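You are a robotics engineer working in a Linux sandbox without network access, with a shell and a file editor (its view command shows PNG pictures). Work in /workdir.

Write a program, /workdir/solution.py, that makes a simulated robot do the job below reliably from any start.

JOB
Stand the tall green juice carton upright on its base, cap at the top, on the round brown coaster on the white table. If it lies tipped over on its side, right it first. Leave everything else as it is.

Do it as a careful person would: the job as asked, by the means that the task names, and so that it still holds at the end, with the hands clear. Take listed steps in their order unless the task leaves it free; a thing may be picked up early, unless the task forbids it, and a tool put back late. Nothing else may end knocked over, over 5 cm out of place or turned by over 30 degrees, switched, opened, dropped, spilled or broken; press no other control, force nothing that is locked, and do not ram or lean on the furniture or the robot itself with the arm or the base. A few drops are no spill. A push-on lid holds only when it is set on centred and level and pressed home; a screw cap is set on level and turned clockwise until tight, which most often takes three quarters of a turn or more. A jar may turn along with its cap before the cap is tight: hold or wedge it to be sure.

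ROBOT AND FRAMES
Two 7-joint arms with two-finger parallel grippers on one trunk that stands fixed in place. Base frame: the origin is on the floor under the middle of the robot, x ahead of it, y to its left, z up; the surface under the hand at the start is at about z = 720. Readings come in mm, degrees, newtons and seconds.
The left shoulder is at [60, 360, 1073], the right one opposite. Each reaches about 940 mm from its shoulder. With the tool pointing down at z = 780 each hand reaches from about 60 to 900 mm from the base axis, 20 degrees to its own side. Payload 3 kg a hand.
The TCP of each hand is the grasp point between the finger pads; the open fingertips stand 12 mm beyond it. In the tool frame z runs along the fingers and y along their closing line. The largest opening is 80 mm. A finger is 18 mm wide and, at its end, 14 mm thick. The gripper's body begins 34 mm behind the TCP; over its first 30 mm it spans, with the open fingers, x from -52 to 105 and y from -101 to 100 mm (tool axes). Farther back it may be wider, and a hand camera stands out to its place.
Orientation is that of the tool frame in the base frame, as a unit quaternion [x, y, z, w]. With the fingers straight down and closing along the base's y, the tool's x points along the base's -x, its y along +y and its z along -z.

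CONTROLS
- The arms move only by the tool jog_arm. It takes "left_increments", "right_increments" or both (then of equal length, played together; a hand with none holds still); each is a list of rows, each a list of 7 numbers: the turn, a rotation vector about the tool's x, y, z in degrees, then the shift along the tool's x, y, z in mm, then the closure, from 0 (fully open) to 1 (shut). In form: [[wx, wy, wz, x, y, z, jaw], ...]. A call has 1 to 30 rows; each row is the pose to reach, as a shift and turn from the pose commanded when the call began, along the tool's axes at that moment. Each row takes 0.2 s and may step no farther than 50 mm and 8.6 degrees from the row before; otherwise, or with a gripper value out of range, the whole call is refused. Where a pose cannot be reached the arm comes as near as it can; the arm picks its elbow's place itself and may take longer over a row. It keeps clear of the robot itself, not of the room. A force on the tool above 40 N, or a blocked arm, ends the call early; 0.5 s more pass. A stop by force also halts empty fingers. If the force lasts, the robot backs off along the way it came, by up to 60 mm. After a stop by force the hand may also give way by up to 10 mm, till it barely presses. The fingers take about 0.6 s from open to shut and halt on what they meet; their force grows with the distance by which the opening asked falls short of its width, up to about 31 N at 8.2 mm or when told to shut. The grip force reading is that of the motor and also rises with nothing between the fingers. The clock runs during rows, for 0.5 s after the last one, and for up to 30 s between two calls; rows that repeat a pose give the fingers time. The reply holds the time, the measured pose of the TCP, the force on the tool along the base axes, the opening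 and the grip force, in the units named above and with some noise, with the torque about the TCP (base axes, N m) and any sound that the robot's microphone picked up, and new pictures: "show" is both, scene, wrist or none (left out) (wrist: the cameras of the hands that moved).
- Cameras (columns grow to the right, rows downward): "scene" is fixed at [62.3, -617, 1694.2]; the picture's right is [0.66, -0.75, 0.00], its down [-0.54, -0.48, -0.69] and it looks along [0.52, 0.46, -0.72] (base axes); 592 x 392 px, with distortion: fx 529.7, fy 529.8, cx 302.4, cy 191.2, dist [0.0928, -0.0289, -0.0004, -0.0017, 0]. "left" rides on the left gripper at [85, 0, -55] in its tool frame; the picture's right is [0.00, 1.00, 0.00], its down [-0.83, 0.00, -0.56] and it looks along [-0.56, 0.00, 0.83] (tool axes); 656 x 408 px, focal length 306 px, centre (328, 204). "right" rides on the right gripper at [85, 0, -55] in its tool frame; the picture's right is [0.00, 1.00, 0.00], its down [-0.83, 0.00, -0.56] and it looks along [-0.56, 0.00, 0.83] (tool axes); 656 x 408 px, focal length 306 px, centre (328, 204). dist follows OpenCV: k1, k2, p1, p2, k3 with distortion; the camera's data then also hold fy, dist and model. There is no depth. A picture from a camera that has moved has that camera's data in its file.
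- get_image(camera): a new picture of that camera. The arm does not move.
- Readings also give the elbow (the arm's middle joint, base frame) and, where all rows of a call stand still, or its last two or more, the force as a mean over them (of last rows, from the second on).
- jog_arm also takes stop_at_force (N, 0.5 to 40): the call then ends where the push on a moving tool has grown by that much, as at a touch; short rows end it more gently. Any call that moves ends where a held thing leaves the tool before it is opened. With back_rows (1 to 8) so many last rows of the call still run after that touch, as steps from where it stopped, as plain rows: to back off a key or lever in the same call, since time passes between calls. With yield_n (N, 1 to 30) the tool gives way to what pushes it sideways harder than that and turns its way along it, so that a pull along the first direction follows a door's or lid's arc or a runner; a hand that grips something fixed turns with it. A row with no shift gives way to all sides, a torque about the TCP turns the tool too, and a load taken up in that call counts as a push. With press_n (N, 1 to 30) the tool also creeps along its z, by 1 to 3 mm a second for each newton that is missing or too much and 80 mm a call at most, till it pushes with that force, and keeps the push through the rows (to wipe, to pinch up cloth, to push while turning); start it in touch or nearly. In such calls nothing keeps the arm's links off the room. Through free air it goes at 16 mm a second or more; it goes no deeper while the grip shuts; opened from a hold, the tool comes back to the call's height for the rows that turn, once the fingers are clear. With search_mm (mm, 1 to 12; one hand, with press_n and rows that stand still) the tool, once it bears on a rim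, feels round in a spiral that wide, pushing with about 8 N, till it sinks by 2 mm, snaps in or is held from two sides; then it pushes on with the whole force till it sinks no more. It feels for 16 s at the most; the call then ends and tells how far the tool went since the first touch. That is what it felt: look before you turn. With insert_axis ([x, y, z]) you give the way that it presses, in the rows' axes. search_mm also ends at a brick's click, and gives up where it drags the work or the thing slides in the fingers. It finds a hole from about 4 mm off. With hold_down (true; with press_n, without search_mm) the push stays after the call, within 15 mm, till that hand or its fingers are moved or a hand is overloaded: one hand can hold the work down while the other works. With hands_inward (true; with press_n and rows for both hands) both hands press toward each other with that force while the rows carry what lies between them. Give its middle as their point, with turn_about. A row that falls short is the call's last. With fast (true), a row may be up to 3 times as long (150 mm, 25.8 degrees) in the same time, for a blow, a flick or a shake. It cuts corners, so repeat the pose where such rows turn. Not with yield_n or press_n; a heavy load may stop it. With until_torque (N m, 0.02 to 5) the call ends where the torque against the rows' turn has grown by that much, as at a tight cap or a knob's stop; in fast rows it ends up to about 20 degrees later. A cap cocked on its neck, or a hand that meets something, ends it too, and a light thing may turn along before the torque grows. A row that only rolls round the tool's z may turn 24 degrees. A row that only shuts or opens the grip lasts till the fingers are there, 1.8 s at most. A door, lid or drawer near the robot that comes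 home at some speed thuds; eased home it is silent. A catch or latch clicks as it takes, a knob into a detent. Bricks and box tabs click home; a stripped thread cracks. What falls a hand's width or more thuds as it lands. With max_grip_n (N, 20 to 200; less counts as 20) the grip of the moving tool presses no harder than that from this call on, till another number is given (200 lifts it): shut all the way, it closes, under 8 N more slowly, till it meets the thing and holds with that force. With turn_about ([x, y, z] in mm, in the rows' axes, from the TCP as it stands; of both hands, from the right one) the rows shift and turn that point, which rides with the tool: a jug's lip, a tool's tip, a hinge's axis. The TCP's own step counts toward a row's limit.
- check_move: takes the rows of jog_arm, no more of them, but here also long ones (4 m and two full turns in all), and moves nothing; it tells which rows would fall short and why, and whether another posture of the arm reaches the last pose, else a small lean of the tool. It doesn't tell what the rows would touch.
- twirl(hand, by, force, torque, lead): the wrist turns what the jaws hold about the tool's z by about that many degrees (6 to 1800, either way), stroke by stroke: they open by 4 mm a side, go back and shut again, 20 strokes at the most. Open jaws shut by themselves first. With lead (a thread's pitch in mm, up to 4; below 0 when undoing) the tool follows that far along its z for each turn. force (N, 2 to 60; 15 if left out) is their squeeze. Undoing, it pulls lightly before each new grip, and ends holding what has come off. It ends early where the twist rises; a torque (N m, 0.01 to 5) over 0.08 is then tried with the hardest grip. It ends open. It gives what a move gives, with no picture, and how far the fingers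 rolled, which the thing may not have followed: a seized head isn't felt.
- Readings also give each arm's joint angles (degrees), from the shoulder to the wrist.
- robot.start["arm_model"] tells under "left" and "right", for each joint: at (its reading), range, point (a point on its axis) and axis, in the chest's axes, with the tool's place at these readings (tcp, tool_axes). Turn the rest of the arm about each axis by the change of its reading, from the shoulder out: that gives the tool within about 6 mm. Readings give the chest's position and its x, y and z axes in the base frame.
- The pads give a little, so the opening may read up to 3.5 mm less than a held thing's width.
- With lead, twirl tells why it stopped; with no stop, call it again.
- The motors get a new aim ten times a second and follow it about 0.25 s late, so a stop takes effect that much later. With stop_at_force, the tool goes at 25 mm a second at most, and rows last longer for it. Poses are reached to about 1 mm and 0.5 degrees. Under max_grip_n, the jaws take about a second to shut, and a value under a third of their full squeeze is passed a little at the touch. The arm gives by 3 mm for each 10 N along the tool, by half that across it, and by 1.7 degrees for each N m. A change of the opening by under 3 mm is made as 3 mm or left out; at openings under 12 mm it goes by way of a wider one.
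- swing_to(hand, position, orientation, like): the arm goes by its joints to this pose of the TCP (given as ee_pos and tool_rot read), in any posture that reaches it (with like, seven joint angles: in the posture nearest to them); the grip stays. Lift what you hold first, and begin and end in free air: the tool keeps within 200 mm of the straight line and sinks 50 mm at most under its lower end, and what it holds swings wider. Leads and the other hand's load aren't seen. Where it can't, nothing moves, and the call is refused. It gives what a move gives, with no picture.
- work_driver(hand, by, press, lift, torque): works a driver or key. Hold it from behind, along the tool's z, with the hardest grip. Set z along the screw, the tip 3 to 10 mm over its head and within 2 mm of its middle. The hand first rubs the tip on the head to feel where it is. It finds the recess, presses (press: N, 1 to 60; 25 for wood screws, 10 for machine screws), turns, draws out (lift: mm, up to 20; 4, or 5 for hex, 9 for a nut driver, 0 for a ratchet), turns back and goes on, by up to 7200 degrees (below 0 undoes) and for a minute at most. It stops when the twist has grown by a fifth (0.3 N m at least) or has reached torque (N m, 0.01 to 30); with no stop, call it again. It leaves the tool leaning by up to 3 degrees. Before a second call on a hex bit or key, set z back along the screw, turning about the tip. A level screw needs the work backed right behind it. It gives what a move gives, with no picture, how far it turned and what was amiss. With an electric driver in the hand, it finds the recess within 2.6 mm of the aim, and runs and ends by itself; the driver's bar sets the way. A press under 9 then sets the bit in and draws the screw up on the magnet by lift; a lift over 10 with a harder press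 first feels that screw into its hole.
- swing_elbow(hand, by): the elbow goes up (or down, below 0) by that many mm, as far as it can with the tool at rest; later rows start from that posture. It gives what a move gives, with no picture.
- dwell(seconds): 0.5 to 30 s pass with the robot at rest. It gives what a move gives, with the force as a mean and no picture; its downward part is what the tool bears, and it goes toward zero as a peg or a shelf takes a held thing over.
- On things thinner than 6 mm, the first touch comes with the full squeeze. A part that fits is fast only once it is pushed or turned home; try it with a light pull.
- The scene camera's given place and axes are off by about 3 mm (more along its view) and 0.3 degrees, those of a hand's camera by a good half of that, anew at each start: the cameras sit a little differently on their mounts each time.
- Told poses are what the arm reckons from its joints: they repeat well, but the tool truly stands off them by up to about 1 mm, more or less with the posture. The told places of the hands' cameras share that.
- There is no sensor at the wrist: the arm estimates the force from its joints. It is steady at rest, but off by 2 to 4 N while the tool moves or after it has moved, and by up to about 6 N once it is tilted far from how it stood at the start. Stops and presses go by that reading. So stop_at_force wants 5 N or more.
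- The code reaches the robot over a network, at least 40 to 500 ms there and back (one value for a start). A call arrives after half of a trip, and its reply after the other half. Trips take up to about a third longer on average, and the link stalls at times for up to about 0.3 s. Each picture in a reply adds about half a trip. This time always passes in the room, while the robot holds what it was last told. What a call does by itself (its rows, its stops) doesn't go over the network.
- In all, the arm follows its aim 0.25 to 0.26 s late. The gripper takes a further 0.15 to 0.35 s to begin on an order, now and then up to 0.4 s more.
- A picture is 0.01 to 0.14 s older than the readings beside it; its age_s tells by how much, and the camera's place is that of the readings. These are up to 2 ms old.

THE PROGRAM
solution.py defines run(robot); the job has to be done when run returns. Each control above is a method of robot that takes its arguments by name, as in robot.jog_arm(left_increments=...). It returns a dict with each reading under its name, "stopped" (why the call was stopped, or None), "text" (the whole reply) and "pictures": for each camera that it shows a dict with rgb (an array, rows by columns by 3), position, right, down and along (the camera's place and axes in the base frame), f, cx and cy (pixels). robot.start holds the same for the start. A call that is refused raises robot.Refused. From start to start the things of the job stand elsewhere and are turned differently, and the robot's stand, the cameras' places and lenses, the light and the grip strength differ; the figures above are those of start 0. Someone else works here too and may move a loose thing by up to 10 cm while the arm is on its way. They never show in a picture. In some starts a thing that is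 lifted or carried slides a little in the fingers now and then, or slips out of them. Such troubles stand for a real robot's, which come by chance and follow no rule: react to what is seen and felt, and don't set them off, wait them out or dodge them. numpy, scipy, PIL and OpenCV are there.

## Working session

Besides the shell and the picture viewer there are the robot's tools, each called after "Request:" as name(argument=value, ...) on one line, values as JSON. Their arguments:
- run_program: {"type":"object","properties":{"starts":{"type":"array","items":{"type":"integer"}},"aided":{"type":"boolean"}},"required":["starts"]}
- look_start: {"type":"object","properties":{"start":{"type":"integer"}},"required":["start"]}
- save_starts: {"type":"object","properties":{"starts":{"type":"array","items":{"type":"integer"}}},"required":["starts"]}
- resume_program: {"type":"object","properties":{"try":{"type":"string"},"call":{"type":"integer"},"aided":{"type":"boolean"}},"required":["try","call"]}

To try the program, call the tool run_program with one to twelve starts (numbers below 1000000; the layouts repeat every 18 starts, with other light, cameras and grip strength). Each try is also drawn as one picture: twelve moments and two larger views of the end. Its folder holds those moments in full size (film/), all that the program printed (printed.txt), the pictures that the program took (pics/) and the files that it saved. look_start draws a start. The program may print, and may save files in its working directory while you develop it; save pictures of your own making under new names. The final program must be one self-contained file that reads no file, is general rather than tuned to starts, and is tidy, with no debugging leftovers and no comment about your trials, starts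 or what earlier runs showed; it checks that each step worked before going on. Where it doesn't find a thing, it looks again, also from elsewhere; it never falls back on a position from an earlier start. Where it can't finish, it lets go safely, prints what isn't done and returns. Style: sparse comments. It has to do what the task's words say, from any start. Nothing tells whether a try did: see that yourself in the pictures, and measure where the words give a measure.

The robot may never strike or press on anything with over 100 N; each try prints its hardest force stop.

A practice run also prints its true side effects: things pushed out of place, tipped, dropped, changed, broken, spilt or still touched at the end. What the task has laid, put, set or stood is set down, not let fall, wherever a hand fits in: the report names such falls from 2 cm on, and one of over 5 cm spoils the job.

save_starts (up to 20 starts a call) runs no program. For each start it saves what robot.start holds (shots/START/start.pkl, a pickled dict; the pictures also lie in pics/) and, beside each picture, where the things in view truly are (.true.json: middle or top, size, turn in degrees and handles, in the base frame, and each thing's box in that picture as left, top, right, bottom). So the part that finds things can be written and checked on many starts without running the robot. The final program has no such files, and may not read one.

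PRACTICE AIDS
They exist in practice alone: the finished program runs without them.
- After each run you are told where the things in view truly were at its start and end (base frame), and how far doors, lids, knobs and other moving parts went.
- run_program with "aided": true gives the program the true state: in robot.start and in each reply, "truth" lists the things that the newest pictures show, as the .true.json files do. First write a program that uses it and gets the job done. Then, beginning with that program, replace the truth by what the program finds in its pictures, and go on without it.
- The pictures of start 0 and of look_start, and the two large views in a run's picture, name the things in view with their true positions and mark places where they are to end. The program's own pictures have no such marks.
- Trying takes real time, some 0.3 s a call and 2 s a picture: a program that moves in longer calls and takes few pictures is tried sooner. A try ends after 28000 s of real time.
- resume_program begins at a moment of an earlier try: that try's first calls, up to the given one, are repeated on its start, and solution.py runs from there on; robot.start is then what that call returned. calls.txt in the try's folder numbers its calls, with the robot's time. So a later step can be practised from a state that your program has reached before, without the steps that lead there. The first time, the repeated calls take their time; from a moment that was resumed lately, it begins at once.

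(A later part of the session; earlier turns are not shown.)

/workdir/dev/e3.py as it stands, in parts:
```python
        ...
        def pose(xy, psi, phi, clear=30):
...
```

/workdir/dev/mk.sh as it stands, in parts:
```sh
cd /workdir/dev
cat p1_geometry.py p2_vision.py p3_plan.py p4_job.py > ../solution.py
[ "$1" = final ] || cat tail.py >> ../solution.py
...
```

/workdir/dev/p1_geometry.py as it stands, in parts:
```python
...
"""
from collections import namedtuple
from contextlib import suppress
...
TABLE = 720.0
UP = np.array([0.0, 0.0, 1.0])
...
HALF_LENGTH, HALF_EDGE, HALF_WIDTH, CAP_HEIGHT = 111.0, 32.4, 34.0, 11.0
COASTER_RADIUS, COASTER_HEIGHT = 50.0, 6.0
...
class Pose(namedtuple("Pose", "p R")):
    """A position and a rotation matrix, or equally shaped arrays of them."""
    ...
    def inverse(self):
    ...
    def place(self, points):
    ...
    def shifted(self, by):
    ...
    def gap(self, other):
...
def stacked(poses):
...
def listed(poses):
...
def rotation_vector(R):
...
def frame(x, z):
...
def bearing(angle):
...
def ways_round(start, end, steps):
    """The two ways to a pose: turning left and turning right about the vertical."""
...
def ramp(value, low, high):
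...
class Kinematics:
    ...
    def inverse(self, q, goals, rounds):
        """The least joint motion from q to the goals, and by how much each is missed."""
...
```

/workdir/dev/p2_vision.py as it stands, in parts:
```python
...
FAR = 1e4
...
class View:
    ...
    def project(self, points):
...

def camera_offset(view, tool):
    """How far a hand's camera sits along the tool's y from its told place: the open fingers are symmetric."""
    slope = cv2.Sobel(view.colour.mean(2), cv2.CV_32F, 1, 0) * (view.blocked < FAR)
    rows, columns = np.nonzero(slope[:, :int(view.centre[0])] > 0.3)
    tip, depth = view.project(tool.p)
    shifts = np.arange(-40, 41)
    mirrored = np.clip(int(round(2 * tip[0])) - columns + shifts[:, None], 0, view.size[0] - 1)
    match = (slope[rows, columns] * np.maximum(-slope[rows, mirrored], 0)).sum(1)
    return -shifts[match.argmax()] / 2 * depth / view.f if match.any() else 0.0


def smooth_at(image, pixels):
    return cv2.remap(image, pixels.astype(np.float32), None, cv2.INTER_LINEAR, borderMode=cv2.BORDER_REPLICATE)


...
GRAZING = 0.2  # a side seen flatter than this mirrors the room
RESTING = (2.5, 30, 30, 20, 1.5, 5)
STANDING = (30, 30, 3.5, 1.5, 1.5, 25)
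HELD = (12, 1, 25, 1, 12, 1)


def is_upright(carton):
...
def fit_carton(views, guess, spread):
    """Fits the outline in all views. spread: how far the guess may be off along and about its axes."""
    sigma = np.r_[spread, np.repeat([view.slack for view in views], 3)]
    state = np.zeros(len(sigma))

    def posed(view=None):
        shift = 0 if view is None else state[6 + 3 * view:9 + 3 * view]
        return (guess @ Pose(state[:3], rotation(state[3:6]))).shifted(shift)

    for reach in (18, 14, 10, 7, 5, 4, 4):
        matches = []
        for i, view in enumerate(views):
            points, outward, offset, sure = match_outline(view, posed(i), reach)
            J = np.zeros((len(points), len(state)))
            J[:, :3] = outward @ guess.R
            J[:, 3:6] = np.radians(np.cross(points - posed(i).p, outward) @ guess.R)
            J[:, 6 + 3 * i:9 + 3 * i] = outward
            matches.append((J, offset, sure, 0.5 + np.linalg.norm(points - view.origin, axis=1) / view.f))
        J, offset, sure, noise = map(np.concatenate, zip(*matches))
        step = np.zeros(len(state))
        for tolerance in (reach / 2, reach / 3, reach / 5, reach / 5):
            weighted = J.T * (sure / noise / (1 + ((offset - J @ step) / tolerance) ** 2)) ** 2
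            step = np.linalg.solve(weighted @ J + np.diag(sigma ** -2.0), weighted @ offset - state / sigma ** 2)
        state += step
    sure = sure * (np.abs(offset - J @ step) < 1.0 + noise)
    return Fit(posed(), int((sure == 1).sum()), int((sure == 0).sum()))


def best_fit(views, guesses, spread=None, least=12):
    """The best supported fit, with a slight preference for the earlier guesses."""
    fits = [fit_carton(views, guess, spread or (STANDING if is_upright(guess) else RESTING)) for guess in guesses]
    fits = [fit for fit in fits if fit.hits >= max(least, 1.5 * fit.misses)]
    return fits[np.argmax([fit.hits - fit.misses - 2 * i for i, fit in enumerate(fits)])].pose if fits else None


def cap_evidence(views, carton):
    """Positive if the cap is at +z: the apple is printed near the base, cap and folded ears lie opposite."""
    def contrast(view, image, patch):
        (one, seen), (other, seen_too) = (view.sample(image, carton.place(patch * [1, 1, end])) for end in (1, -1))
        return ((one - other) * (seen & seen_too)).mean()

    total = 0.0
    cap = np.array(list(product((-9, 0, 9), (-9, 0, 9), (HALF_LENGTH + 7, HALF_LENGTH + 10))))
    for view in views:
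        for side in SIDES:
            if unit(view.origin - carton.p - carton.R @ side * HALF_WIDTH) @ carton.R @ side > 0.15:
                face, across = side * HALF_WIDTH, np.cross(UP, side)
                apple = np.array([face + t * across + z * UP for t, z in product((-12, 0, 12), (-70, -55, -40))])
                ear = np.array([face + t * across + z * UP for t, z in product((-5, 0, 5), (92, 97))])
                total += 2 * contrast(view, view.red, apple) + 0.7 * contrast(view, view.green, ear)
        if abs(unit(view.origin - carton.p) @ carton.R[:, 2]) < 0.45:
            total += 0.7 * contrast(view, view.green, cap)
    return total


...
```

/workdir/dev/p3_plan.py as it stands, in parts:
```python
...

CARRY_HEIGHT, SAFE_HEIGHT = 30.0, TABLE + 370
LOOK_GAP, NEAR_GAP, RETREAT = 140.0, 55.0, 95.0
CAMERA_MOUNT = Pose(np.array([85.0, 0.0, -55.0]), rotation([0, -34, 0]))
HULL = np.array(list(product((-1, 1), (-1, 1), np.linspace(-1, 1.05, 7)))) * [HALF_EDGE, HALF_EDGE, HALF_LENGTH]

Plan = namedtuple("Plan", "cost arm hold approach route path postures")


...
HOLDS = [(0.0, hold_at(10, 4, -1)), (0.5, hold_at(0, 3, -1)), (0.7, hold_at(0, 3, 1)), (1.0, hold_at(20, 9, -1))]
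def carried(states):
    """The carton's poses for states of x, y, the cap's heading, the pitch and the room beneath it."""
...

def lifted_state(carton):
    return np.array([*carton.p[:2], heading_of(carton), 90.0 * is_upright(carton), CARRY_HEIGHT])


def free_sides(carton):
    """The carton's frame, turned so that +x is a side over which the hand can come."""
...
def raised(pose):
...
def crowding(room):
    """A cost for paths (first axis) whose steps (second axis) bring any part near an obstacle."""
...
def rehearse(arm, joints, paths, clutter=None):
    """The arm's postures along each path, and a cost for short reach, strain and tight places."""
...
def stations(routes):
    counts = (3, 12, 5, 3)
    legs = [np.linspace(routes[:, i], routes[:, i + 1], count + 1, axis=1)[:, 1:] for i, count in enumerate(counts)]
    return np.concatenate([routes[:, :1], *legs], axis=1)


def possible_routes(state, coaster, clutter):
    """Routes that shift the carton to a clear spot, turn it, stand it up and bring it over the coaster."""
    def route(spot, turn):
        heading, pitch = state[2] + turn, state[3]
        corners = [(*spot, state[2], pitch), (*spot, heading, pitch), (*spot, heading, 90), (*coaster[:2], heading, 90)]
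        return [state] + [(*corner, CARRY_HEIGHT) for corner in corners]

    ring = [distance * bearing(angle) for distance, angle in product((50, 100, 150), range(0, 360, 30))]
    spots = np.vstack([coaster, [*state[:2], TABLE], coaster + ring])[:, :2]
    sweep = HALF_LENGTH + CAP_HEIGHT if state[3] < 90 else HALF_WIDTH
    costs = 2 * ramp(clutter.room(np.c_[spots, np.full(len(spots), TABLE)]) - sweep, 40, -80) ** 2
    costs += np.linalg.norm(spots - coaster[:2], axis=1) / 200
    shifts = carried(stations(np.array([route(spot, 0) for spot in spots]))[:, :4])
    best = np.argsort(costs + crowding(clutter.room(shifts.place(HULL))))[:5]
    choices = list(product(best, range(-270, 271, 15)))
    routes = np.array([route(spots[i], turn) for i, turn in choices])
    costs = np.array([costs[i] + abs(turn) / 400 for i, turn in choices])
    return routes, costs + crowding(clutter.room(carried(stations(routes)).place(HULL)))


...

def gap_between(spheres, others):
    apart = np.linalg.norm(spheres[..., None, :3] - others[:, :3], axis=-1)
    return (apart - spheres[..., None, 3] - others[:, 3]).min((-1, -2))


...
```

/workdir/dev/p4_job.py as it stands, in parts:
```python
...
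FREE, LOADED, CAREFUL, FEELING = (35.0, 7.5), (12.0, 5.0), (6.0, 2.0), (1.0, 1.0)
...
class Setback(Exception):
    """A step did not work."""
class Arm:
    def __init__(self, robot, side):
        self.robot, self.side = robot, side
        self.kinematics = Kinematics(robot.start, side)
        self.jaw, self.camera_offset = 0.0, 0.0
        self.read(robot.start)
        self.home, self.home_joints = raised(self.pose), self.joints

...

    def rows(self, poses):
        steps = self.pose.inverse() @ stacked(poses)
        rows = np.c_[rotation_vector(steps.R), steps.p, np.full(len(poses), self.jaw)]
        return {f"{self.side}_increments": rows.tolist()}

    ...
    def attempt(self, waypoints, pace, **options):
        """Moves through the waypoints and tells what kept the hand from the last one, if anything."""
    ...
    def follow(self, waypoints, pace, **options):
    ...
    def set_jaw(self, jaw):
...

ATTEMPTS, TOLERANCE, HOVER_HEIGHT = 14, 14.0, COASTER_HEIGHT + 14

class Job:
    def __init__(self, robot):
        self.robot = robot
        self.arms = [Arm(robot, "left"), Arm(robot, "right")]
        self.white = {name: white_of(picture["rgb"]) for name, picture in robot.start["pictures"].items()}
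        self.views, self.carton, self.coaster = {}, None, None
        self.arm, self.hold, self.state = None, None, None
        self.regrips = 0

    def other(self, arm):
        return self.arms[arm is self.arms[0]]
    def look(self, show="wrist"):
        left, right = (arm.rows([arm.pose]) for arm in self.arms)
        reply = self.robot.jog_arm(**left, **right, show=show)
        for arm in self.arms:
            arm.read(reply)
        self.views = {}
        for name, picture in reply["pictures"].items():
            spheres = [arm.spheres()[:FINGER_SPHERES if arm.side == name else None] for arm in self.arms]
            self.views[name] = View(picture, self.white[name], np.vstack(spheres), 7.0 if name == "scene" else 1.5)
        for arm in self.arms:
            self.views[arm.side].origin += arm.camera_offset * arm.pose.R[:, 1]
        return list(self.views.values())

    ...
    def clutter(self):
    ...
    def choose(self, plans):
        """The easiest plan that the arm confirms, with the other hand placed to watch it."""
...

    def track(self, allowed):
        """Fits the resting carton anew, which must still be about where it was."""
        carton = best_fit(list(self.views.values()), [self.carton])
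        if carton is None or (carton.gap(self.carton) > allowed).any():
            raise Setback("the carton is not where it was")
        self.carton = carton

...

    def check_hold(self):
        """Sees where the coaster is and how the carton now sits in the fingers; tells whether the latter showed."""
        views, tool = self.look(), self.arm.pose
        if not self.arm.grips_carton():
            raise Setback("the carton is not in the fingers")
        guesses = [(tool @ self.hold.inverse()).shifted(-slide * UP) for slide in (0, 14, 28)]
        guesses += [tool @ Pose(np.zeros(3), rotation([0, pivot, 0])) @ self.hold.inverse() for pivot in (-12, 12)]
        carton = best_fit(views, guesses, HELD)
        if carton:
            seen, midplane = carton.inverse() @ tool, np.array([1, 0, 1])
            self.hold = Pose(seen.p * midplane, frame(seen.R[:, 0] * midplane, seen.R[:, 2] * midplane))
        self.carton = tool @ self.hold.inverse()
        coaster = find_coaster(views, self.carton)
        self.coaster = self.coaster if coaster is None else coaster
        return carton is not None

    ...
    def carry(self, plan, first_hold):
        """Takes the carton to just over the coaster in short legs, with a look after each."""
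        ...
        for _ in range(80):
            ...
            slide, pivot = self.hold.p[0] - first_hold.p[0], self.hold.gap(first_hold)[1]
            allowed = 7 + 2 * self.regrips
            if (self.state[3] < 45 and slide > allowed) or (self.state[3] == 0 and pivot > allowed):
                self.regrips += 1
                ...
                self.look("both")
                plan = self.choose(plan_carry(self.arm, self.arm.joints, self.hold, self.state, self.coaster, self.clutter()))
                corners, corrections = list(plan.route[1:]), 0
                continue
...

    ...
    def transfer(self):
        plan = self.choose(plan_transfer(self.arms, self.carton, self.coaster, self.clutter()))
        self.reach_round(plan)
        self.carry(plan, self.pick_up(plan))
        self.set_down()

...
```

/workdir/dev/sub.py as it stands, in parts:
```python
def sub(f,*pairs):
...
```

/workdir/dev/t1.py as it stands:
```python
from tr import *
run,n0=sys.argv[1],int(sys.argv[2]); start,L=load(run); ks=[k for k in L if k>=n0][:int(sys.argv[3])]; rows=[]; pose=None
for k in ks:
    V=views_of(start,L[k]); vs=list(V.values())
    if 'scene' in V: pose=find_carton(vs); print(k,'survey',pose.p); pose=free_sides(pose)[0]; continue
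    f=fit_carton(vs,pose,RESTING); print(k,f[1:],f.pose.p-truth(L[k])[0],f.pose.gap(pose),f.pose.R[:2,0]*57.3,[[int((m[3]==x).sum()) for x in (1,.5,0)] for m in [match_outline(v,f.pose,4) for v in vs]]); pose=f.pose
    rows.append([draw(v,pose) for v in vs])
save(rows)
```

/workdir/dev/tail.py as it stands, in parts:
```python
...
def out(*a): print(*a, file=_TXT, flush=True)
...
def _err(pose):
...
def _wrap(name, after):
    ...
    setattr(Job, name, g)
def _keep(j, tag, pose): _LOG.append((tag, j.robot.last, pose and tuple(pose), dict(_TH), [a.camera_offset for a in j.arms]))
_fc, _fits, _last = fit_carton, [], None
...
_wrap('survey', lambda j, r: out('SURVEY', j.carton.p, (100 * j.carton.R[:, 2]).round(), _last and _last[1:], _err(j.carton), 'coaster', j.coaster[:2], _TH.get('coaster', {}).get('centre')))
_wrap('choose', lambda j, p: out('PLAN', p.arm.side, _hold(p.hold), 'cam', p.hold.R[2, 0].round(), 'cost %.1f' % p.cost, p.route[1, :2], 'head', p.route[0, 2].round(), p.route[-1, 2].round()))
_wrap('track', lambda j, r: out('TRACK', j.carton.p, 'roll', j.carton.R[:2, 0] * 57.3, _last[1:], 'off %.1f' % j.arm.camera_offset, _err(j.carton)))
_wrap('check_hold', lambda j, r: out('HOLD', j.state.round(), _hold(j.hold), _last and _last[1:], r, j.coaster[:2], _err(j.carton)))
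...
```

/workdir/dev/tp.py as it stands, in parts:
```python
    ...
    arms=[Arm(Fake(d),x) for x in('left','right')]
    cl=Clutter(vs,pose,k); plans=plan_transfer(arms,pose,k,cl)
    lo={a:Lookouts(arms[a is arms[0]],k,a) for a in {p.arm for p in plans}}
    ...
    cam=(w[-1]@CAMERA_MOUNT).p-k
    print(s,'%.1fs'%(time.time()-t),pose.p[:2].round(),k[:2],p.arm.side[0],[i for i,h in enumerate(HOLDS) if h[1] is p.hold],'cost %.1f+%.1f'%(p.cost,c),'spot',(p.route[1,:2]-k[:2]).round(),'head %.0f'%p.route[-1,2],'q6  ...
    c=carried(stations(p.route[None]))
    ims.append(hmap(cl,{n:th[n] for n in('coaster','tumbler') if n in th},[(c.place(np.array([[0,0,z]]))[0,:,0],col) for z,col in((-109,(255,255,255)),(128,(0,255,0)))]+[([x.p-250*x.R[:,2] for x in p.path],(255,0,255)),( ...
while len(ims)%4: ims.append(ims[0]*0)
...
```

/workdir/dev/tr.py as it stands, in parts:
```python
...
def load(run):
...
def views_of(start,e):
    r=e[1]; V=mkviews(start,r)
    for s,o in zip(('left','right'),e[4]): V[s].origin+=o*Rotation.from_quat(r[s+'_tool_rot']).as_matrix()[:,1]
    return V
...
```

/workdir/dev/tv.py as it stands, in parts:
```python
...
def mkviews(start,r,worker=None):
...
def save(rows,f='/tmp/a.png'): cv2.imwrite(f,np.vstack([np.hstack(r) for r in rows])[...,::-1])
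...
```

View /tmp/a.png

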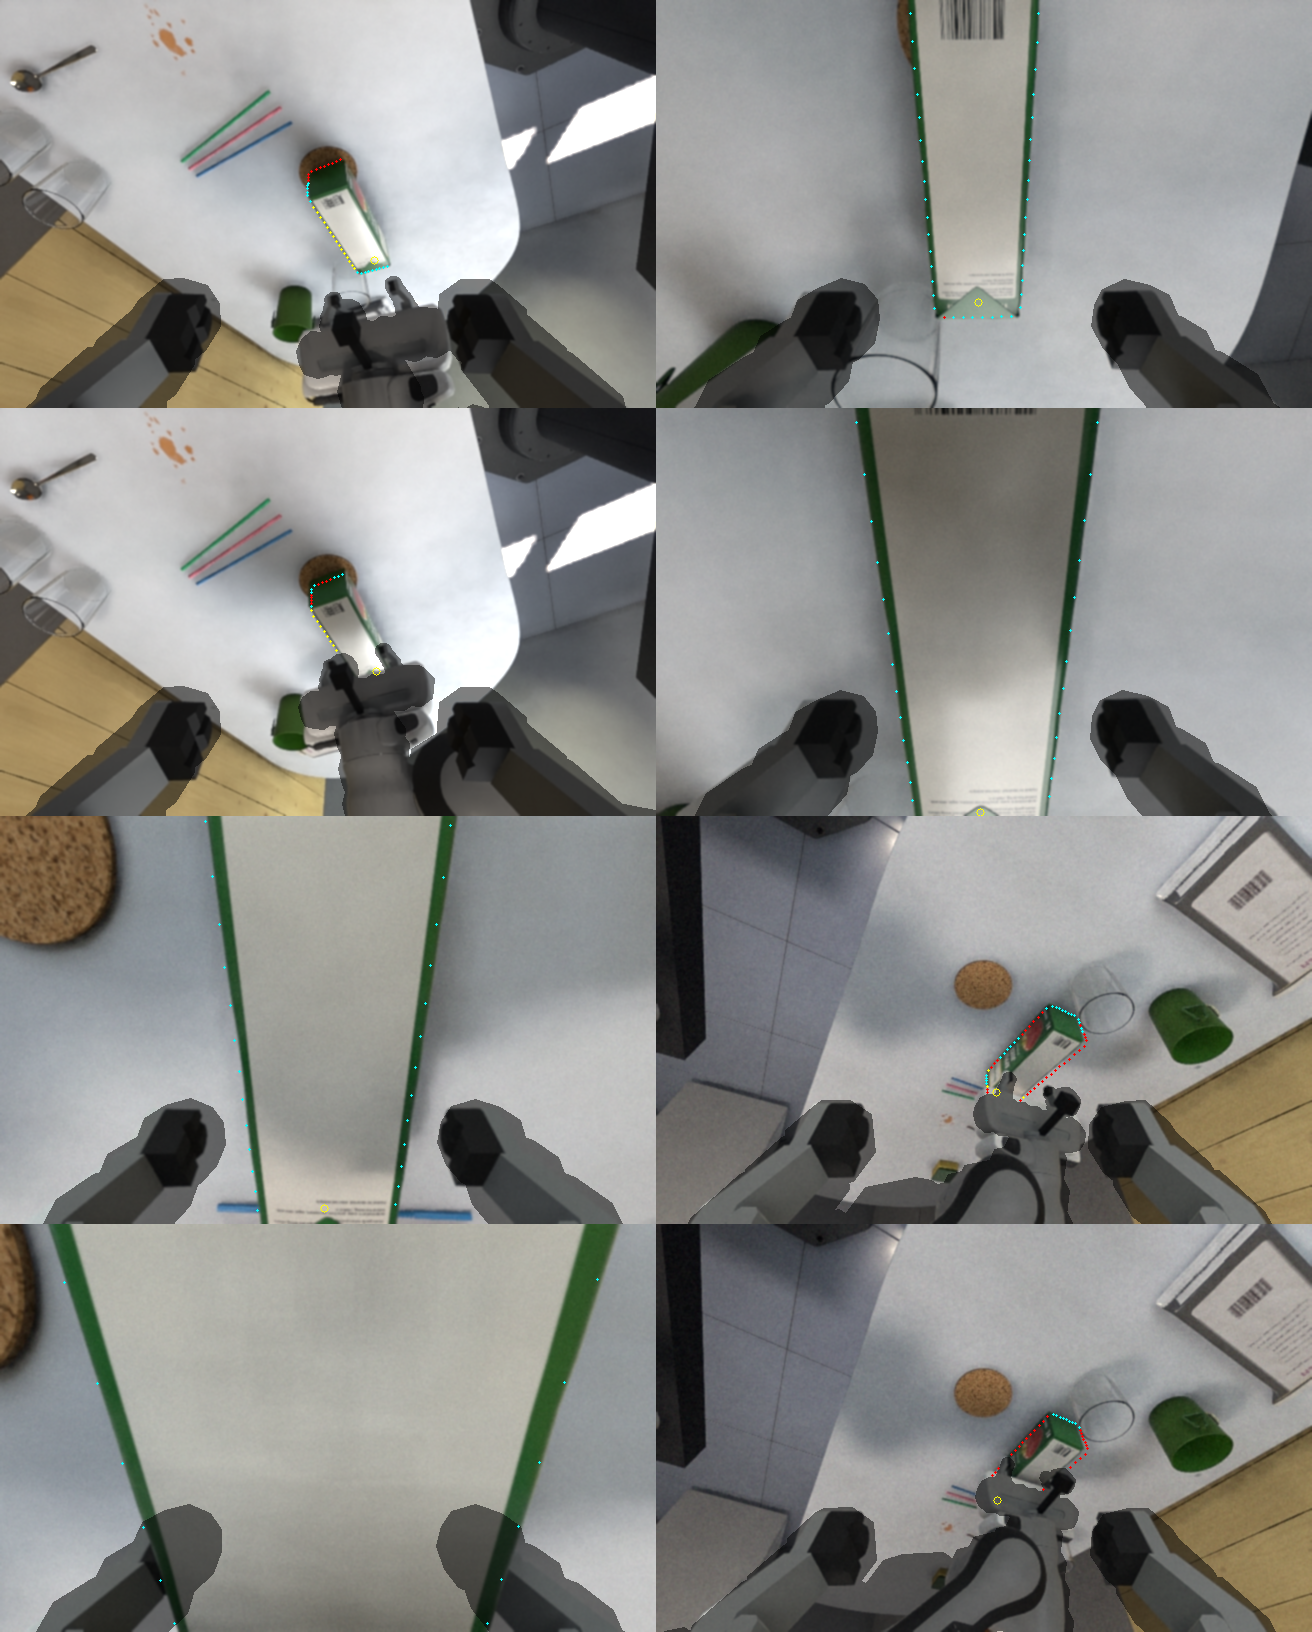

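```bash
cd /workdir/dev; cat > t2.py <<'E'
from tr import *
for run in sys.argv[1:]:
    start,L=load(run)
    for s in('left','right'):
        o=[]
        for k,e in list(L.items())[:26]:
            r=e[1]
            if r[s+'_gripper_width']>78:
                v=mkviews(start,r)[s]; o.append(camera_offset(v,Pose(np.array(r[s+'_ee_pos']),Rotation.from_quat(r[s+'_tool_rot']).as_matrix())))
        print(run,s[0],np.array(o)[:16])
E
python3 t2.py 008_start1 008_start3 008_start16 009_start30 009_start32 009_start35 009_start28
```

```text
008_start1 l [-0.6  0.   0.  -0.3 -0.3 -0.3 -0.3 -0.5 -0.3 -0.3 -0.3 -0.2 -0.2 -0.3 -0.2 -0.2]
008_start1 r [ 1.1  1.1 -0.2  1.4  0.8 -0.2  0.   0.5  1.4  0.3  0.   1.7]
008_start3 l [-1.5 -1.2 -1.4 -1.4 -1.2 -1.2 -1.1 -1.2 -1.1 -1.1 -1.1 -1.2 -1.2 -1.1 -1.2 -1.2]
008_start3 r [ 2.1 -1.4  0.6 -0.9  2.   0.6  0.6 -1.2  1.8  2.6  2.6  2.6]
008_start16 l [ 0.5  0.   0.2  0.3  0.3  0.3  0.3  0.  -0.2 -0.5  0.8  0.6 -0.2 -0.3  0.9  0.3]
008_start16 r [ 1.1 -1.8  0.6 -4.9  0.9  0.5  0.5  0.5  0.5  0.5  0.3  0.8  0.8  0.8  0.8  0.8]
009_start30 l [-1.4 -1.1 -1.1 -1.1 -1.1 -1.1 -0.6 -0.8 -0.8 -0.9  2.  -0.6 -0.6 -0.6 -1.2 -0.8]
009_start30 r [2.4 1.7 1.5 2.  2.1 1.8 1.5 3.5 2.3 1.4 1.2 1.2 1.4 1.1 1.1 1.8]
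009_start32 l [ 2.3  1.7  1.8  1.8  1.8  1.7  1.8  2.   1.8  1.8  0.6  0.8 -4.8  2.6  2.1  2. ]
009_start32 r [-1.5 -0.8 -0.6 -3.2 -1.7 -0.2 -0.3 -0.2 -0.6 -1.4 -1.5 -4.1 -2.  -0.8 -0.8 -0.9]
009_start35 l [0.9 0.6 0.6 0.5 0.6 0.6 0.6 0.6 0.6 0.8 0.8 0.8 0.8 0.9 1.1 0.8]
009_start35 r [1.4 2.6 2.7 0.6 1.8 2.3 2.6 1.7 1.1]
009_start28 l [1.5 2.  2.1 2.  1.8 1.8 1.8 1.8 1.8 2.  1.8 1.8 2.  1.8 2.  1.8]
009_start28 r [ 0.3 -0.5 -0.2  0.3  1.2]
```

```bash
cd /workdir/dev; cat > t3.py <<'E'
from tr import *
ims=[]
for a in sys.argv[1:]:
    run,n,s=a.split(':'); start,L=load(run); r=L[int(n)][1]; v=mkviews(start,r)[s]
    tool=Pose(np.array(r[s+'_ee_pos']),Rotation.from_quat(r[s+'_tool_rot']).as_matrix())
    im=np.clip((np.exp(v.colour)-6)*2,0,255).astype(np.uint8)[230:,60:600]
    print(a,camera_offset(v,tool),r[s+'_gripper_width'],v.project(tool.p),v.f,v.centre)
    ims.append(cv2.resize(im,None,fx=1.7,fy=1.7)[:290,:900])
save([ims[i:i+2] for i in range(0,len(ims),2)])
E
python3 t3.py 008_start3:1:right 008_start3:5:right 008_start3:7:right 008_start3:37:right 009_start28:1:right 009_start28:5:right
```

```text
008_start3:1:right 2.149623011456631 79.9 (array([330.2, 336. ]), array(93.8)) 305.5 [328. 204.]
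008_start3:5:right -1.3754159410801963 79.9 (array([324.6, 335. ]), array(93.4)) 305.5 [328. 204.]
008_start3:7:right 0.6123721112929621 79.9 (array([324.9, 333.5]), array(93.5)) 305.5 [328. 204.]
008_start3:37:right 1.9922553191489396 79.9 (array([329.4, 335.8]), array(93.6)) 305.5 [328. 204.]
009_start28:1:right 0.30283472995090005 79.9 (array([327.9, 333.1]), array(92.5)) 305.5 [328. 204.]
009_start28:5:right -0.4579121931260233 79.9 (array([325.3, 333.4]), array(93.3)) 305.5 [328. 204.]
```

View /tmp/a.png

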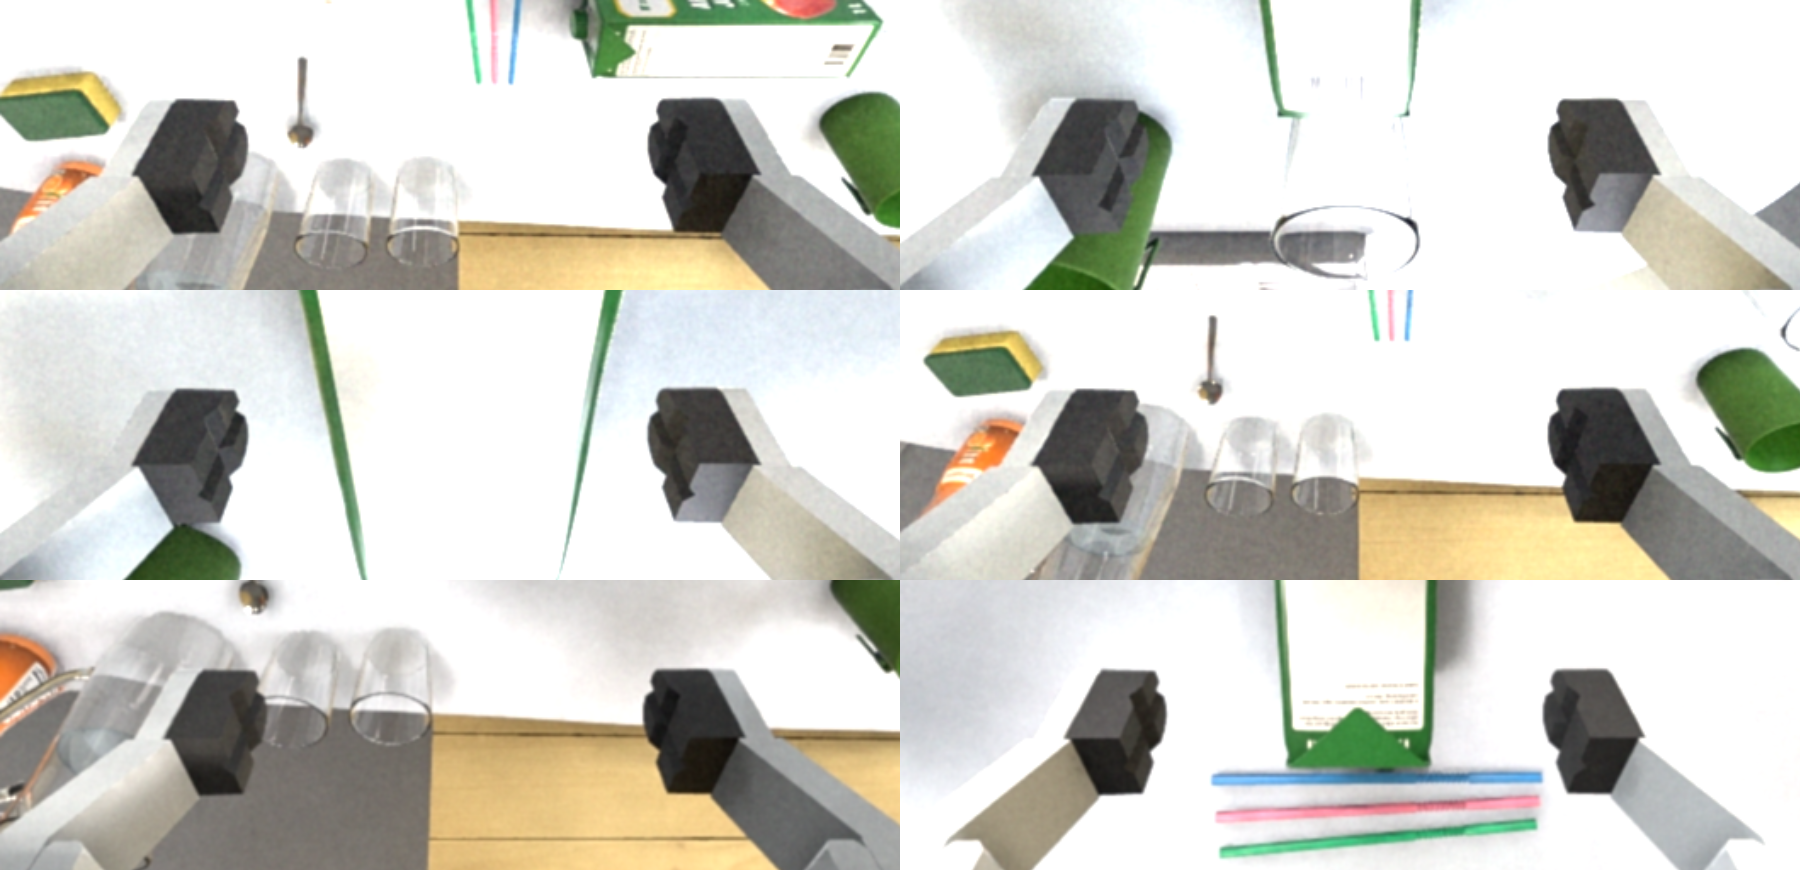

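```bash
cd /workdir/dev; cat > t2.py <<'E'
from tr import *
np.set_printoptions(precision=2)
for run in sys.argv[1:]:
    start,L=load(run)
    for s in('left','right'):
        P,A=[],[]
        for k,e in L.items():
            r=e[1]; p=r['pictures'][s]; tool=Pose(np.array(r[s+'_ee_pos']),Rotation.from_quat(r[s+'_tool_rot']).as_matrix())
            m=tool.inverse()@Pose(np.array(p['position']),frame(-np.array(p['down']),np.array(p['along']))); P.append(m.p); A.append(rotation_vector(m.R))
        print(run,s[0],np.mean(P,0),np.std(P,0),np.mean(A,0),np.std(A,0),p['f'],p['rgb'].shape)
print(np.array(P)[:14].T)
E
python3 t2.py 008_start1 009_start30 009_start28 008_start3
```

```text
008_start1 l [ 85.7    0.42 -55.24] [0.26 0.09 0.23] [ -0.03 -34.17   0.08] [0.04 0.03 0.02] 305.5 (408, 656, 3)
008_start1 r [ 84.77   0.78 -54.96] [0.62 0.35 0.36] [  0.04 -34.19   0.02] [0.05 0.06 0.05] 305.5 (408, 656, 3)
009_start30 l [ 85.91   0.2  -55.16] [0.21 0.22 0.12] [ -0.09 -34.21   0.07] [0.05 0.07 0.02] 305.5 (408, 656, 3)
009_start30 r [ 85.12   0.09 -54.91] [0.81 0.83 0.24] [ -0.   -34.21   0.  ] [0.07 0.05 0.06] 305.5 (408, 656, 3)
009_start28 l [ 84.97  -0.7  -54.94] [0.18 0.14 0.07] [ -0.03 -34.3   -0.03] [0.03 0.04 0.04] 305.5 (408, 656, 3)
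009_start28 r [ 85.     0.01 -54.94] [0.35 0.81 0.24] [  0.   -34.19   0.02] [0.07 0.07 0.06] 305.5 (408, 656, 3)
008_start3 l [ 85.54   0.41 -55.2 ] [0.34 0.25 0.08] [  0.   -34.27   0.03] [0.03 0.01 0.01] 305.5 (408, 656, 3)
008_start3 r [ 85.24   0.25 -54.86] [0.35 0.87 0.19] [  0.   -34.19   0.03] [0.07 0.05 0.03] 305.5 (408, 656, 3)
[[ 86.2   85.65  85.41  85.39  85.19  85.65  85.55  85.23  85.19  84.95  84.74  86.    85.35  85.22]
 [ -0.6    1.06   0.99   1.13   0.83   0.98   1.18   0.84   0.82   1.14   0.93  -0.36   0.87   0.88]
 [-54.9  -54.64 -55.03 -54.8  -54.8  -54.86 -54.96 -54.55 -54.6  -54.61 -54.91 -54.8  -54.98 -54.44]]
```

```bash
cd /workdir/runs; grep 'TRACK\|HOLD' 009_start28/txt.txt | head -9 | cut -c1-150; grep -m1 'w 6[56]' 009_start28/txt.txt | cut -c1-110; for s in 18 22 27 33 35; do grep HOLD 009_start$s/txt.txt | sed -n '1p;$p' | cut -c1-118; done
```

```text
TRACK [709.6 -70.7 752.9] roll [ 0.3 -0.6] (98, 3) off -0.5 ERR [-0.4 -1.2 -1.1] 0.6 true [710.  -69.5 754. ] [   0. -100.    0.]
TRACK [709.7 -70.9 752.3] roll [ 0.6 -0.5] (61, 4) off -0.5 ERR [-0.3 -1.4 -1.7] 0.5 true [710.  -69.5 754. ] [   0. -100.    0.]
TRACK [710.4 -71.7 750.4] roll [ 0.1 -0.5] (41, 3) off -0.5 ERR [ 0.4 -2.2 -3.6] 0.2 true [710.  -69.5 754. ] [   0. -100.   -1.]
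HOLD [710. -72. -91.   0.  30.] d15.4 s9.1 lean19.1 (38, 3) True [540.  -8.] ERR [-0.1 -2.8 -5.8] 1.4 true [710.  -69.5 754. ] [   0. -100.    0.]
HOLD [710. -72. -91.   0.  30.] d16.1 s8.5 lean18.9 (39, 5) True [542.  -8.] ERR [-0.4 -3.2 -6. ] 1.5 true [710.  -69.5 781. ] [   0. -100.   -1.]
HOLD [654. -51. -91.   0.  30.] d15.4 s8.9 lean19.9 (39, 4) True [540.  -8.] ERR [-0.1 -3.5 -5.7] 0.5 true [654.1 -47.5 789.9] [  -2. -100.    3.]
HOLD [598. -31. -91.   0.  30.] d15.9 s8.7 lean19.3 (35, 0) True [542.  -8.] ERR [ 0.  -3.1 -6.4] 0.5 true [598.  -27.5 790. ] [   0. -100.    0.]
HOLD [542. -10. -91.   0.  30.] d16.2 s9.2 lean18.9 (33, 0) True [540.  -6.] ERR [ 0.2 -3.  -6.2] 1.6 true [542.   -6.5 789.9] [  -1. -100.    2.]
HOLD [542. -10. -26.   0.  30.] d15.4 s6.7 lean19.2 (23, 5) True [540.  -6.] ERR [ 5.5 -2.7 -6.3] 0.4 true [539.   -8.6 791. ] [ 90. -43.   1.]
  #10 t34 r jog_a4 [710. -82. 763.] q [16 51  5 90 27 35 88] w 66.2 F [-0.2, -1.9, 3.5] 
HOLD [811. -68. -90.   0.  30.] d7.2 s9.2 lean10.1 (32, 7) True [602.  14.] ERR [ 0.3  0.8 -2.7] 0.4 true [810.  -69.5
HOLD [602.  16. 120.  90.  20.] d8.1 s3.8 lean11.5 (45, 2) True [602.  16.] ERR [-2.   2.7  4. ] 0.2 true [604.   13. 
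HOLD [760. -68. -91.   0.  30.] d8.1 s9.5 lean9.7 (33, 4) True [532. -48.] ERR [-0.   0.9 -3.8] 1.3 true [760.  -69.5 
HOLD [532. -50. 104.  90.  20.] d8.0 s9.1 lean11.3 (29, 4) True [532. -50.] ERR [-1.2  3.7 -0.3] 0.7 true [533.  -54. 
HOLD [ 767. -180.  -90.    0.   30.] d12.2 s10.1 lean20.1 (39, 7) True [ 720. -212.] ERR [-1.  -1.9 -1.2] 0.7 true [ 7
HOLD [ 720. -210.  105.   90.   20.] d12.8 s14.0 lean20.9 (54, 0) True [ 720. -208.] ERR [-0.6  0.1 -0.8] 0.1 true [ 7
HOLD [ 711. -117.  -90.    0.   30.] d6.8 s10.2 lean10.0 (29, 3) True [ 554. -116.] ERR [-0.2  1.3  0.4] 0.7 true [ 71
HOLD [ 554. -116.  105.   90.   20.] d6.8 s11.2 lean16.6 (30, 4) True [ 554. -116.] ERR [-0.   0.3 -1.7] 0.4 true [ 55
HOLD [ 759. -119.  -90.    0.   30.] d7.7 s9.5 lean9.6 (34, 7) True [606. -36.] ERR [-0.  -0.6  0.5] 1.5 true [ 758.  
HOLD [606. -36. 105.  90.  20.] d9.0 s13.5 lean18.1 (45, 8) True [606. -36.] ERR [ 0.8  0.1 -2.5] 0.6 true [605.  -36.
```

```bash
cd /workdir/dev; mkdir -p bak9 && cp p?_*.py bak9/; cat > ed.py <<'E'
from sub import sub
sub('p2_vision.py',
(('def camera_offset(view, tool):','def smooth_at'),'''MIRROR_SHIFTS = np.arange(-40, 41)


def finger_symmetry(view):
    """How well the open fingers mirror each other, for each shift of the mirrored picture."""
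    slope = cv2.Sobel(view.colour.mean(2), cv2.CV_32F, 1, 0) * (view.blocked < FAR)
    rows, columns = np.nonzero(slope[:, :int(view.centre[0])] > 0.3)
    mirrored = np.clip(int(round(2 * view.centre[0])) - columns + MIRROR_SHIFTS[:, None], 0, view.size[0] - 1)
    return (slope[rows, columns] * np.maximum(-slope[rows, mirrored], 0)).sum(1)


'''),
('''RESTING = (2.5, 30, 30, 20, 1.5, 5)
STANDING = (30, 30, 3.5, 1.5, 1.5, 25)
HELD = (12, 1, 25, 1, 12, 1)
''','''
# How far a guess may be off, along and about the carton's axes.
LYING = (2.5, 30, 30, 20, 1.5, 5)
FLAT = (0.5, 30, 30, 20, 0.3, 0.7)
STANDING = (30, 30, 3.5, 1.5, 1.5, 25)
KNOWN = (0.7, 8, 1.5, 1.5, 0.5, 1)
HELD = (12, 1, 25, 1, 12, 1)
'''),
('''    """Fits the outline in all views. spread: how far the guess may be off along and about its axes."""''','''    """Fits the outline in all views, each of which may be shifted a little."""'''),
('(STANDING if is_upright(guess) else RESTING)) for guess in guesses]','(STANDING if is_upright(guess) else LYING)) for guess in guesses]'),
('''def cap_evidence(''','''def resting_fit(views, guess):
    """Fits a carton at rest. One that lies is taken as flat on the table unless it is seen to be propped up."""
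    carton = best_fit(views, [guess])
    if carton is None or is_upright(carton):
        return carton
    flat = Pose(np.r_[carton.p[:2], TABLE + HALF_WIDTH], frame(UP, carton.R[:, 2] * [1, 1, 0]))
    level, propped = fit_carton(views, flat, FLAT), fit_carton(views, carton, KNOWN)
    return level.pose if (carton.gap(flat) < (5, 4)).all() and level.hits > 0.85 * propped.hits else carton


def cap_evidence('''))

sub('p3_plan.py',
('''Plan = namedtuple("Plan", "cost arm hold approach route path postures")
''','''TURNS = range(-270, 271, 15)
SCHEDULES = [(1, 1), (0.6, 1), (0, 1), (0.3, 0.6)]  # the shares of the turn done before and after standing up

Plan = namedtuple("Plan", "cost arm kind hold approach route path postures")
'''),
('''def lifted_state(carton):''','''def fallen(states):
    """Where the carton would land if it slipped: unless nearly upright, it topples capward."""
    x, y, heading, pitch, room = np.moveaxis(states, -1, 0)
    topples = pitch < TOPPLING_PITCH
    ahead = topples * (HALF_LENGTH * (1 - np.cos(np.radians(pitch))) + HALF_WIDTH * np.sin(np.radians(pitch)))
    landed = carried(np.stack([x, y, heading, 90.0 * ~topples, 0 * room], axis=-1))
    return landed.shifted(ahead[..., None] * bearing(heading))


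def lifted_state(carton):'''),
('CARRY_HEIGHT, SAFE_HEIGHT = 30.0, TABLE + 370','CARRY_HEIGHT, SAFE_HEIGHT, TOPPLING_PITCH = 30.0, TABLE + 370, 75.0'),
('counts = (3, 12, 5, 3)','counts = (4, 9, 9, 4)'),
(('def possible_routes','def gap_between'),'''def route_costs(routes, coaster, clutter):
    """Counts the time, tight places, and above all the time in which a slip would drop the carton on something."""
    states = stations(routes)
    seconds = (np.abs(np.diff(states, axis=1)) / [60, 60, 25, 25, 60]).max(-1)
    states = (states[:, 1:] + states[:, :-1]) / 2
    landed, pitch = fallen(states).place(HULL[HULL[:, 0] < 0]), states[..., 3]
    beside = np.linalg.norm(landed[..., :2] - coaster[:2], axis=-1).min(-1) - COASTER_RADIUS
    room = np.minimum(clutter.room(landed).min(-1), np.where(pitch < TOPPLING_PITCH, beside, FAR))
    harm = ramp(room, 35, 0) * np.where(pitch < TOPPLING_PITCH, 0.4 + pitch / 60, 0.2)
    return (seconds * (0.06 + harm)).sum(1) + crowding(clutter.room(carried(states).place(HULL)))


def possible_routes(state, coaster, clutter):
    """For each turn, routes that shift the carton to a spot, stand it up there and bring it over the coaster."""
    def ring(middle, distances):
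        return [middle[:2] + far * bearing(angle)[:2] for far, angle in product(distances, range(0, 360, 30))]

    def route(turn, spot, flat, rising):
        corners = (spot, 0, state[3]), (spot, flat, state[3]), (spot, rising, 90), (coaster[:2], 1, 90)
        return [state] + [(*place, state[2] + share * turn, pitch, CARRY_HEIGHT) for place, share, pitch in corners]

    spots = [state[:2]] + ring(state, (50, 100) * (state[3] < 90)) + ring(coaster, (110, 160, 210))
    schedules = SCHEDULES if state[3] < 90 else [(0, 0)]
    routes = np.array([[route(turn, spot, *shares) for spot, shares in product(spots, schedules)] for turn in TURNS])
    return routes, np.array([route_costs(row, coaster, clutter) for row in routes])


def plan_carry(arm, joints, hold, routes, costs, clutter):
    tools = carried(routes) @ hold
    reach = np.linalg.norm(tools.p - WRIST_LENGTH * tools.R[..., 2] - arm.kinematics.points[1], axis=-1).max(-1)
    rows, columns = np.arange(len(TURNS))[:, None], np.argsort(costs + 3 * ramp(reach, 760, 840) ** 2)[:, :8]
    routes, costs = np.concatenate(routes[rows, columns]), np.concatenate(costs[rows, columns])
    states = stations(routes)
    tools = carried(np.concatenate([states, states[:, -1:] * [1, 1, 1, 1, 0]], axis=1)) @ hold
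    clear = Pose(tools.p[:, -1:], tools.R[:, -1:]) @ Pose(-RETREAT * UP, np.eye(3))
    paths = Pose(*(np.concatenate(parts, axis=1) for parts in zip(tools, clear)))
    postures, effort = rehearse(arm, joints, paths, clutter)
    costs += effort
    return [Plan(costs[i], arm, None, hold, [], routes[i], listed((paths.p[i], paths.R[i])), postures[i])
            for i in np.argsort(costs)[:20:4]]


def plan_transfer(arms, carton, coaster, clutter, failures):
    """Plans for the whole job. Kinds of grasp that have failed cost more."""
    sides, grasps = free_sides(carton), []
    for kind in product(range(len(arms)), range(len(sides)), range(len(HOLDS))):
        arm, side, (cost, hold) = arms[kind[0]], sides[kind[1]], HOLDS[kind[2]]
        descent = [(side @ hold).shifted(gap * side.R[:, 0]) for gap in (LOOK_GAP, NEAR_GAP, 0.0)]
        start, end = (raised(pose) if is_upright(carton) else pose for pose in (arm.pose, descent[0]))
        ways = [[start] + way + descent for way in ways_round(start, end, 9)]
        postures, efforts = rehearse(arm, arm.joints, stacked(map(stacked, ways)), clutter)
        grasps += [Plan(cost + effort + 2 * failures[kind], arm, kind, hold, way, None, None, joints)
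                   for way, joints, effort in zip(ways, postures, efforts)]
    routes, plans = [possible_routes(lifted_state(side), coaster, clutter) for side in sides], []
    for grasp in sorted(grasps, key=lambda grasp: grasp.cost)[:8]:
        for plan in plan_carry(grasp.arm, grasp.postures[-1], grasp.hold, *routes[grasp.kind[1]], clutter):
            plans.append(grasp._replace(cost=grasp.cost + plan.cost, route=plan.route, path=plan.path,
                                        postures=np.vstack([grasp.postures, plan.postures])))
    return plans


'''),
('LOOK_GAP, NEAR_GAP, RETREAT = 140.0, 55.0, 95.0','LOOK_GAP, NEAR_GAP, RETREAT, WRIST_LENGTH = 140.0, 55.0, 95.0, 210.0'))
sub('p1_geometry.py',('from collections import namedtuple','from collections import Counter, namedtuple'))
sub('p4_job.py',
('''        self.jaw, self.camera_offset = 0.0, 0.0
''','''        self.jaw, self.symmetry, self.camera_offset = 0.0, 0.0, np.zeros(3)
'''),
('''    def rows(self, poses):''','''    def correct(self, view):
        """Moves the view to where the hand's camera truly sits: across the fingers, their symmetry tells."""
        if self.width > 78:
            self.symmetry = self.symmetry + finger_symmetry(view)
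            shift = MIRROR_SHIFTS[self.symmetry.argmax()] if self.symmetry.any() else 0
            self.camera_offset[1] = -shift / 2 * view.project(self.pose.p)[1] / view.f
        view.origin += self.pose.R @ self.camera_offset

    def rows(self, poses):'''),
('''        self.regrips = 0

''','''        self.regrips, self.failures = 0, Counter()

'''),
('''            self.views[arm.side].origin += arm.camera_offset * arm.pose.R[:, 1]
''','''            arm.correct(self.views[arm.side])
'''),
(('    def track(self, allowed):','    def check_hold'),'''    def confirm(self, carton):
        if carton is None or (carton.gap(self.carton) > (25, 12)).any():
            raise Setback("the carton is not where it was")
        self.carton = carton

    def reach_round(self, plan):
        """Brings the open fingers round the carton, with two looks on the way."""
        arm = self.arm = plan.arm
        self.carton = plan.approach[-1] @ plan.hold.inverse()
        arm.follow(plan.approach[:-2], FREE)
        self.confirm(resting_fit(self.look(), self.carton))
        arm.follow([(self.carton @ plan.hold).shifted(NEAR_GAP * self.carton.R[:, 0])], LOADED, stop_at_force=12)
        self.look()
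        self.confirm(best_fit([self.views[arm.side]], [self.carton], KNOWN, least=8))
        grasp = self.carton @ plan.hold
        arm.attempt([grasp.shifted(NEAR_GAP * self.carton.R[:, 0]), grasp], CAREFUL, stop_at_force=10)
        if arm.pose.gap(grasp)[0] > 7:
            raise Setback("the fingers do not get round the carton")

    def pick_up(self, plan):
        """Grips and lifts, and gives the hold as it was at first. The carton at rest shows the camera's depth error."""
        arm, resting = self.arm, self.carton
        self.hold, self.state = plan.hold, np.r_[resting.p[:2], plan.route[0, 2:]]
        arm.set_jaw(1.0)
        self.check_hold()
        error = np.clip((resting.p - self.carton.p) @ arm.pose.R[:, 2], -6, 6)
        arm.camera_offset[2] += error
        self.hold = self.carton.shifted(error * arm.pose.R[:, 2]).inverse() @ arm.pose
        arm.follow([arm.pose.shifted(CARRY_HEIGHT * UP)], CAREFUL)
        return self.hold

'''),
('''            allowed = 7 + 2 * self.regrips
''','''            allowed = 8 + 2 * self.regrips
'''),
('''                plan = self.choose(plan_carry(self.arm, self.arm.joints, self.hold, self.state, self.coaster, self.clutter()))
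''','''                clutter = self.clutter()
                routes = possible_routes(self.state, self.coaster, clutter)
                plan = self.choose(plan_carry(self.arm, self.arm.joints, self.hold, *routes, clutter))
'''),
('''        plan = self.choose(plan_transfer(self.arms, self.carton, self.coaster, self.clutter()))
        self.reach_round(plan)
''','''        plan = self.choose(plan_transfer(self.arms, self.carton, self.coaster, self.clutter(), self.failures))
        self.failures[plan.kind] += 1
        self.reach_round(plan)
        self.failures.clear()
'''),
('14, 14.0, COASTER_HEIGHT + 14','14, 16.0, COASTER_HEIGHT + 14'))
sub('tail.py',
("[a.camera_offset for a in j.arms]","[a.camera_offset.copy() for a in j.arms]"),
("_wrap('track', lambda j, r: out('TRACK', j.carton.p, 'roll', j.carton.R[:2, 0] * 57.3, _last[1:], 'off %.1f' % j.arm.camera_offset, _err(j.carton)))","_wrap('confirm', lambda j, r: out('TRACK', j.carton.p, 'roll', j.carton.R[:2, 0] * 57.3, _last[1:], 'off', j.arm.camera_offset, _err(j.carton)))"),
("'head', p.route[0, 2].round(), p.route[-1, 2].round()","'head', p.route[:, 2].round()"))
sub('tr.py',("V[s].origin+=o*Rotation.from_quat(r[s+'_tool_rot']).as_matrix()[:,1]","V[s].origin+=Rotation.from_quat(r[s+'_tool_rot']).as_matrix()@(o if np.ndim(o) else [0,o,0])"))
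sub('tv.py',('RESTING','LYING')); sub('t1.py',('RESTING','LYING'))
sub('tp.py',('plan_transfer(arms,pose,k,cl)','plan_transfer(arms,pose,k,cl,Counter())'),("'head %.0f'%p.route[-1,2]","'head',p.route[2:,2].round(),'rc %.1f'%route_costs(p.route[None],k,cl)[0]"),
("[([x.p-250","[(fallen(stations(p.route[None]))[0:1][0][0]*0+fallen(stations(p.route[None])).place(np.array([[0,0,122.]]))[0,:,0],(255,80,80)),(k+bearing(np.arange(0,361,20))*50,(200,140,60))]+[([x.p-250"))
E
python3 ed.py; python3 tp.py 0 1 2 3 5 7 9 10 12 14 15 16 4 6 8 11 13 17 | cut -c1-170
```

```text
Traceback (most recent call last):
  File "/workdir/dev/tp.py", line 10, in <module>
    cl=Clutter(vs,pose,k); plans=plan_transfer(arms,pose,k,cl,Counter())
                                 ~~~~~~~~~~~~~^^^^^^^^^^^^^^^^^^^^^^^^^^
  File "<string>", line 623, in plan_transfer
  File "<string>", line 591, in possible_routes
TypeError: can't multiply sequence by non-int of type 'numpy.bool'
```

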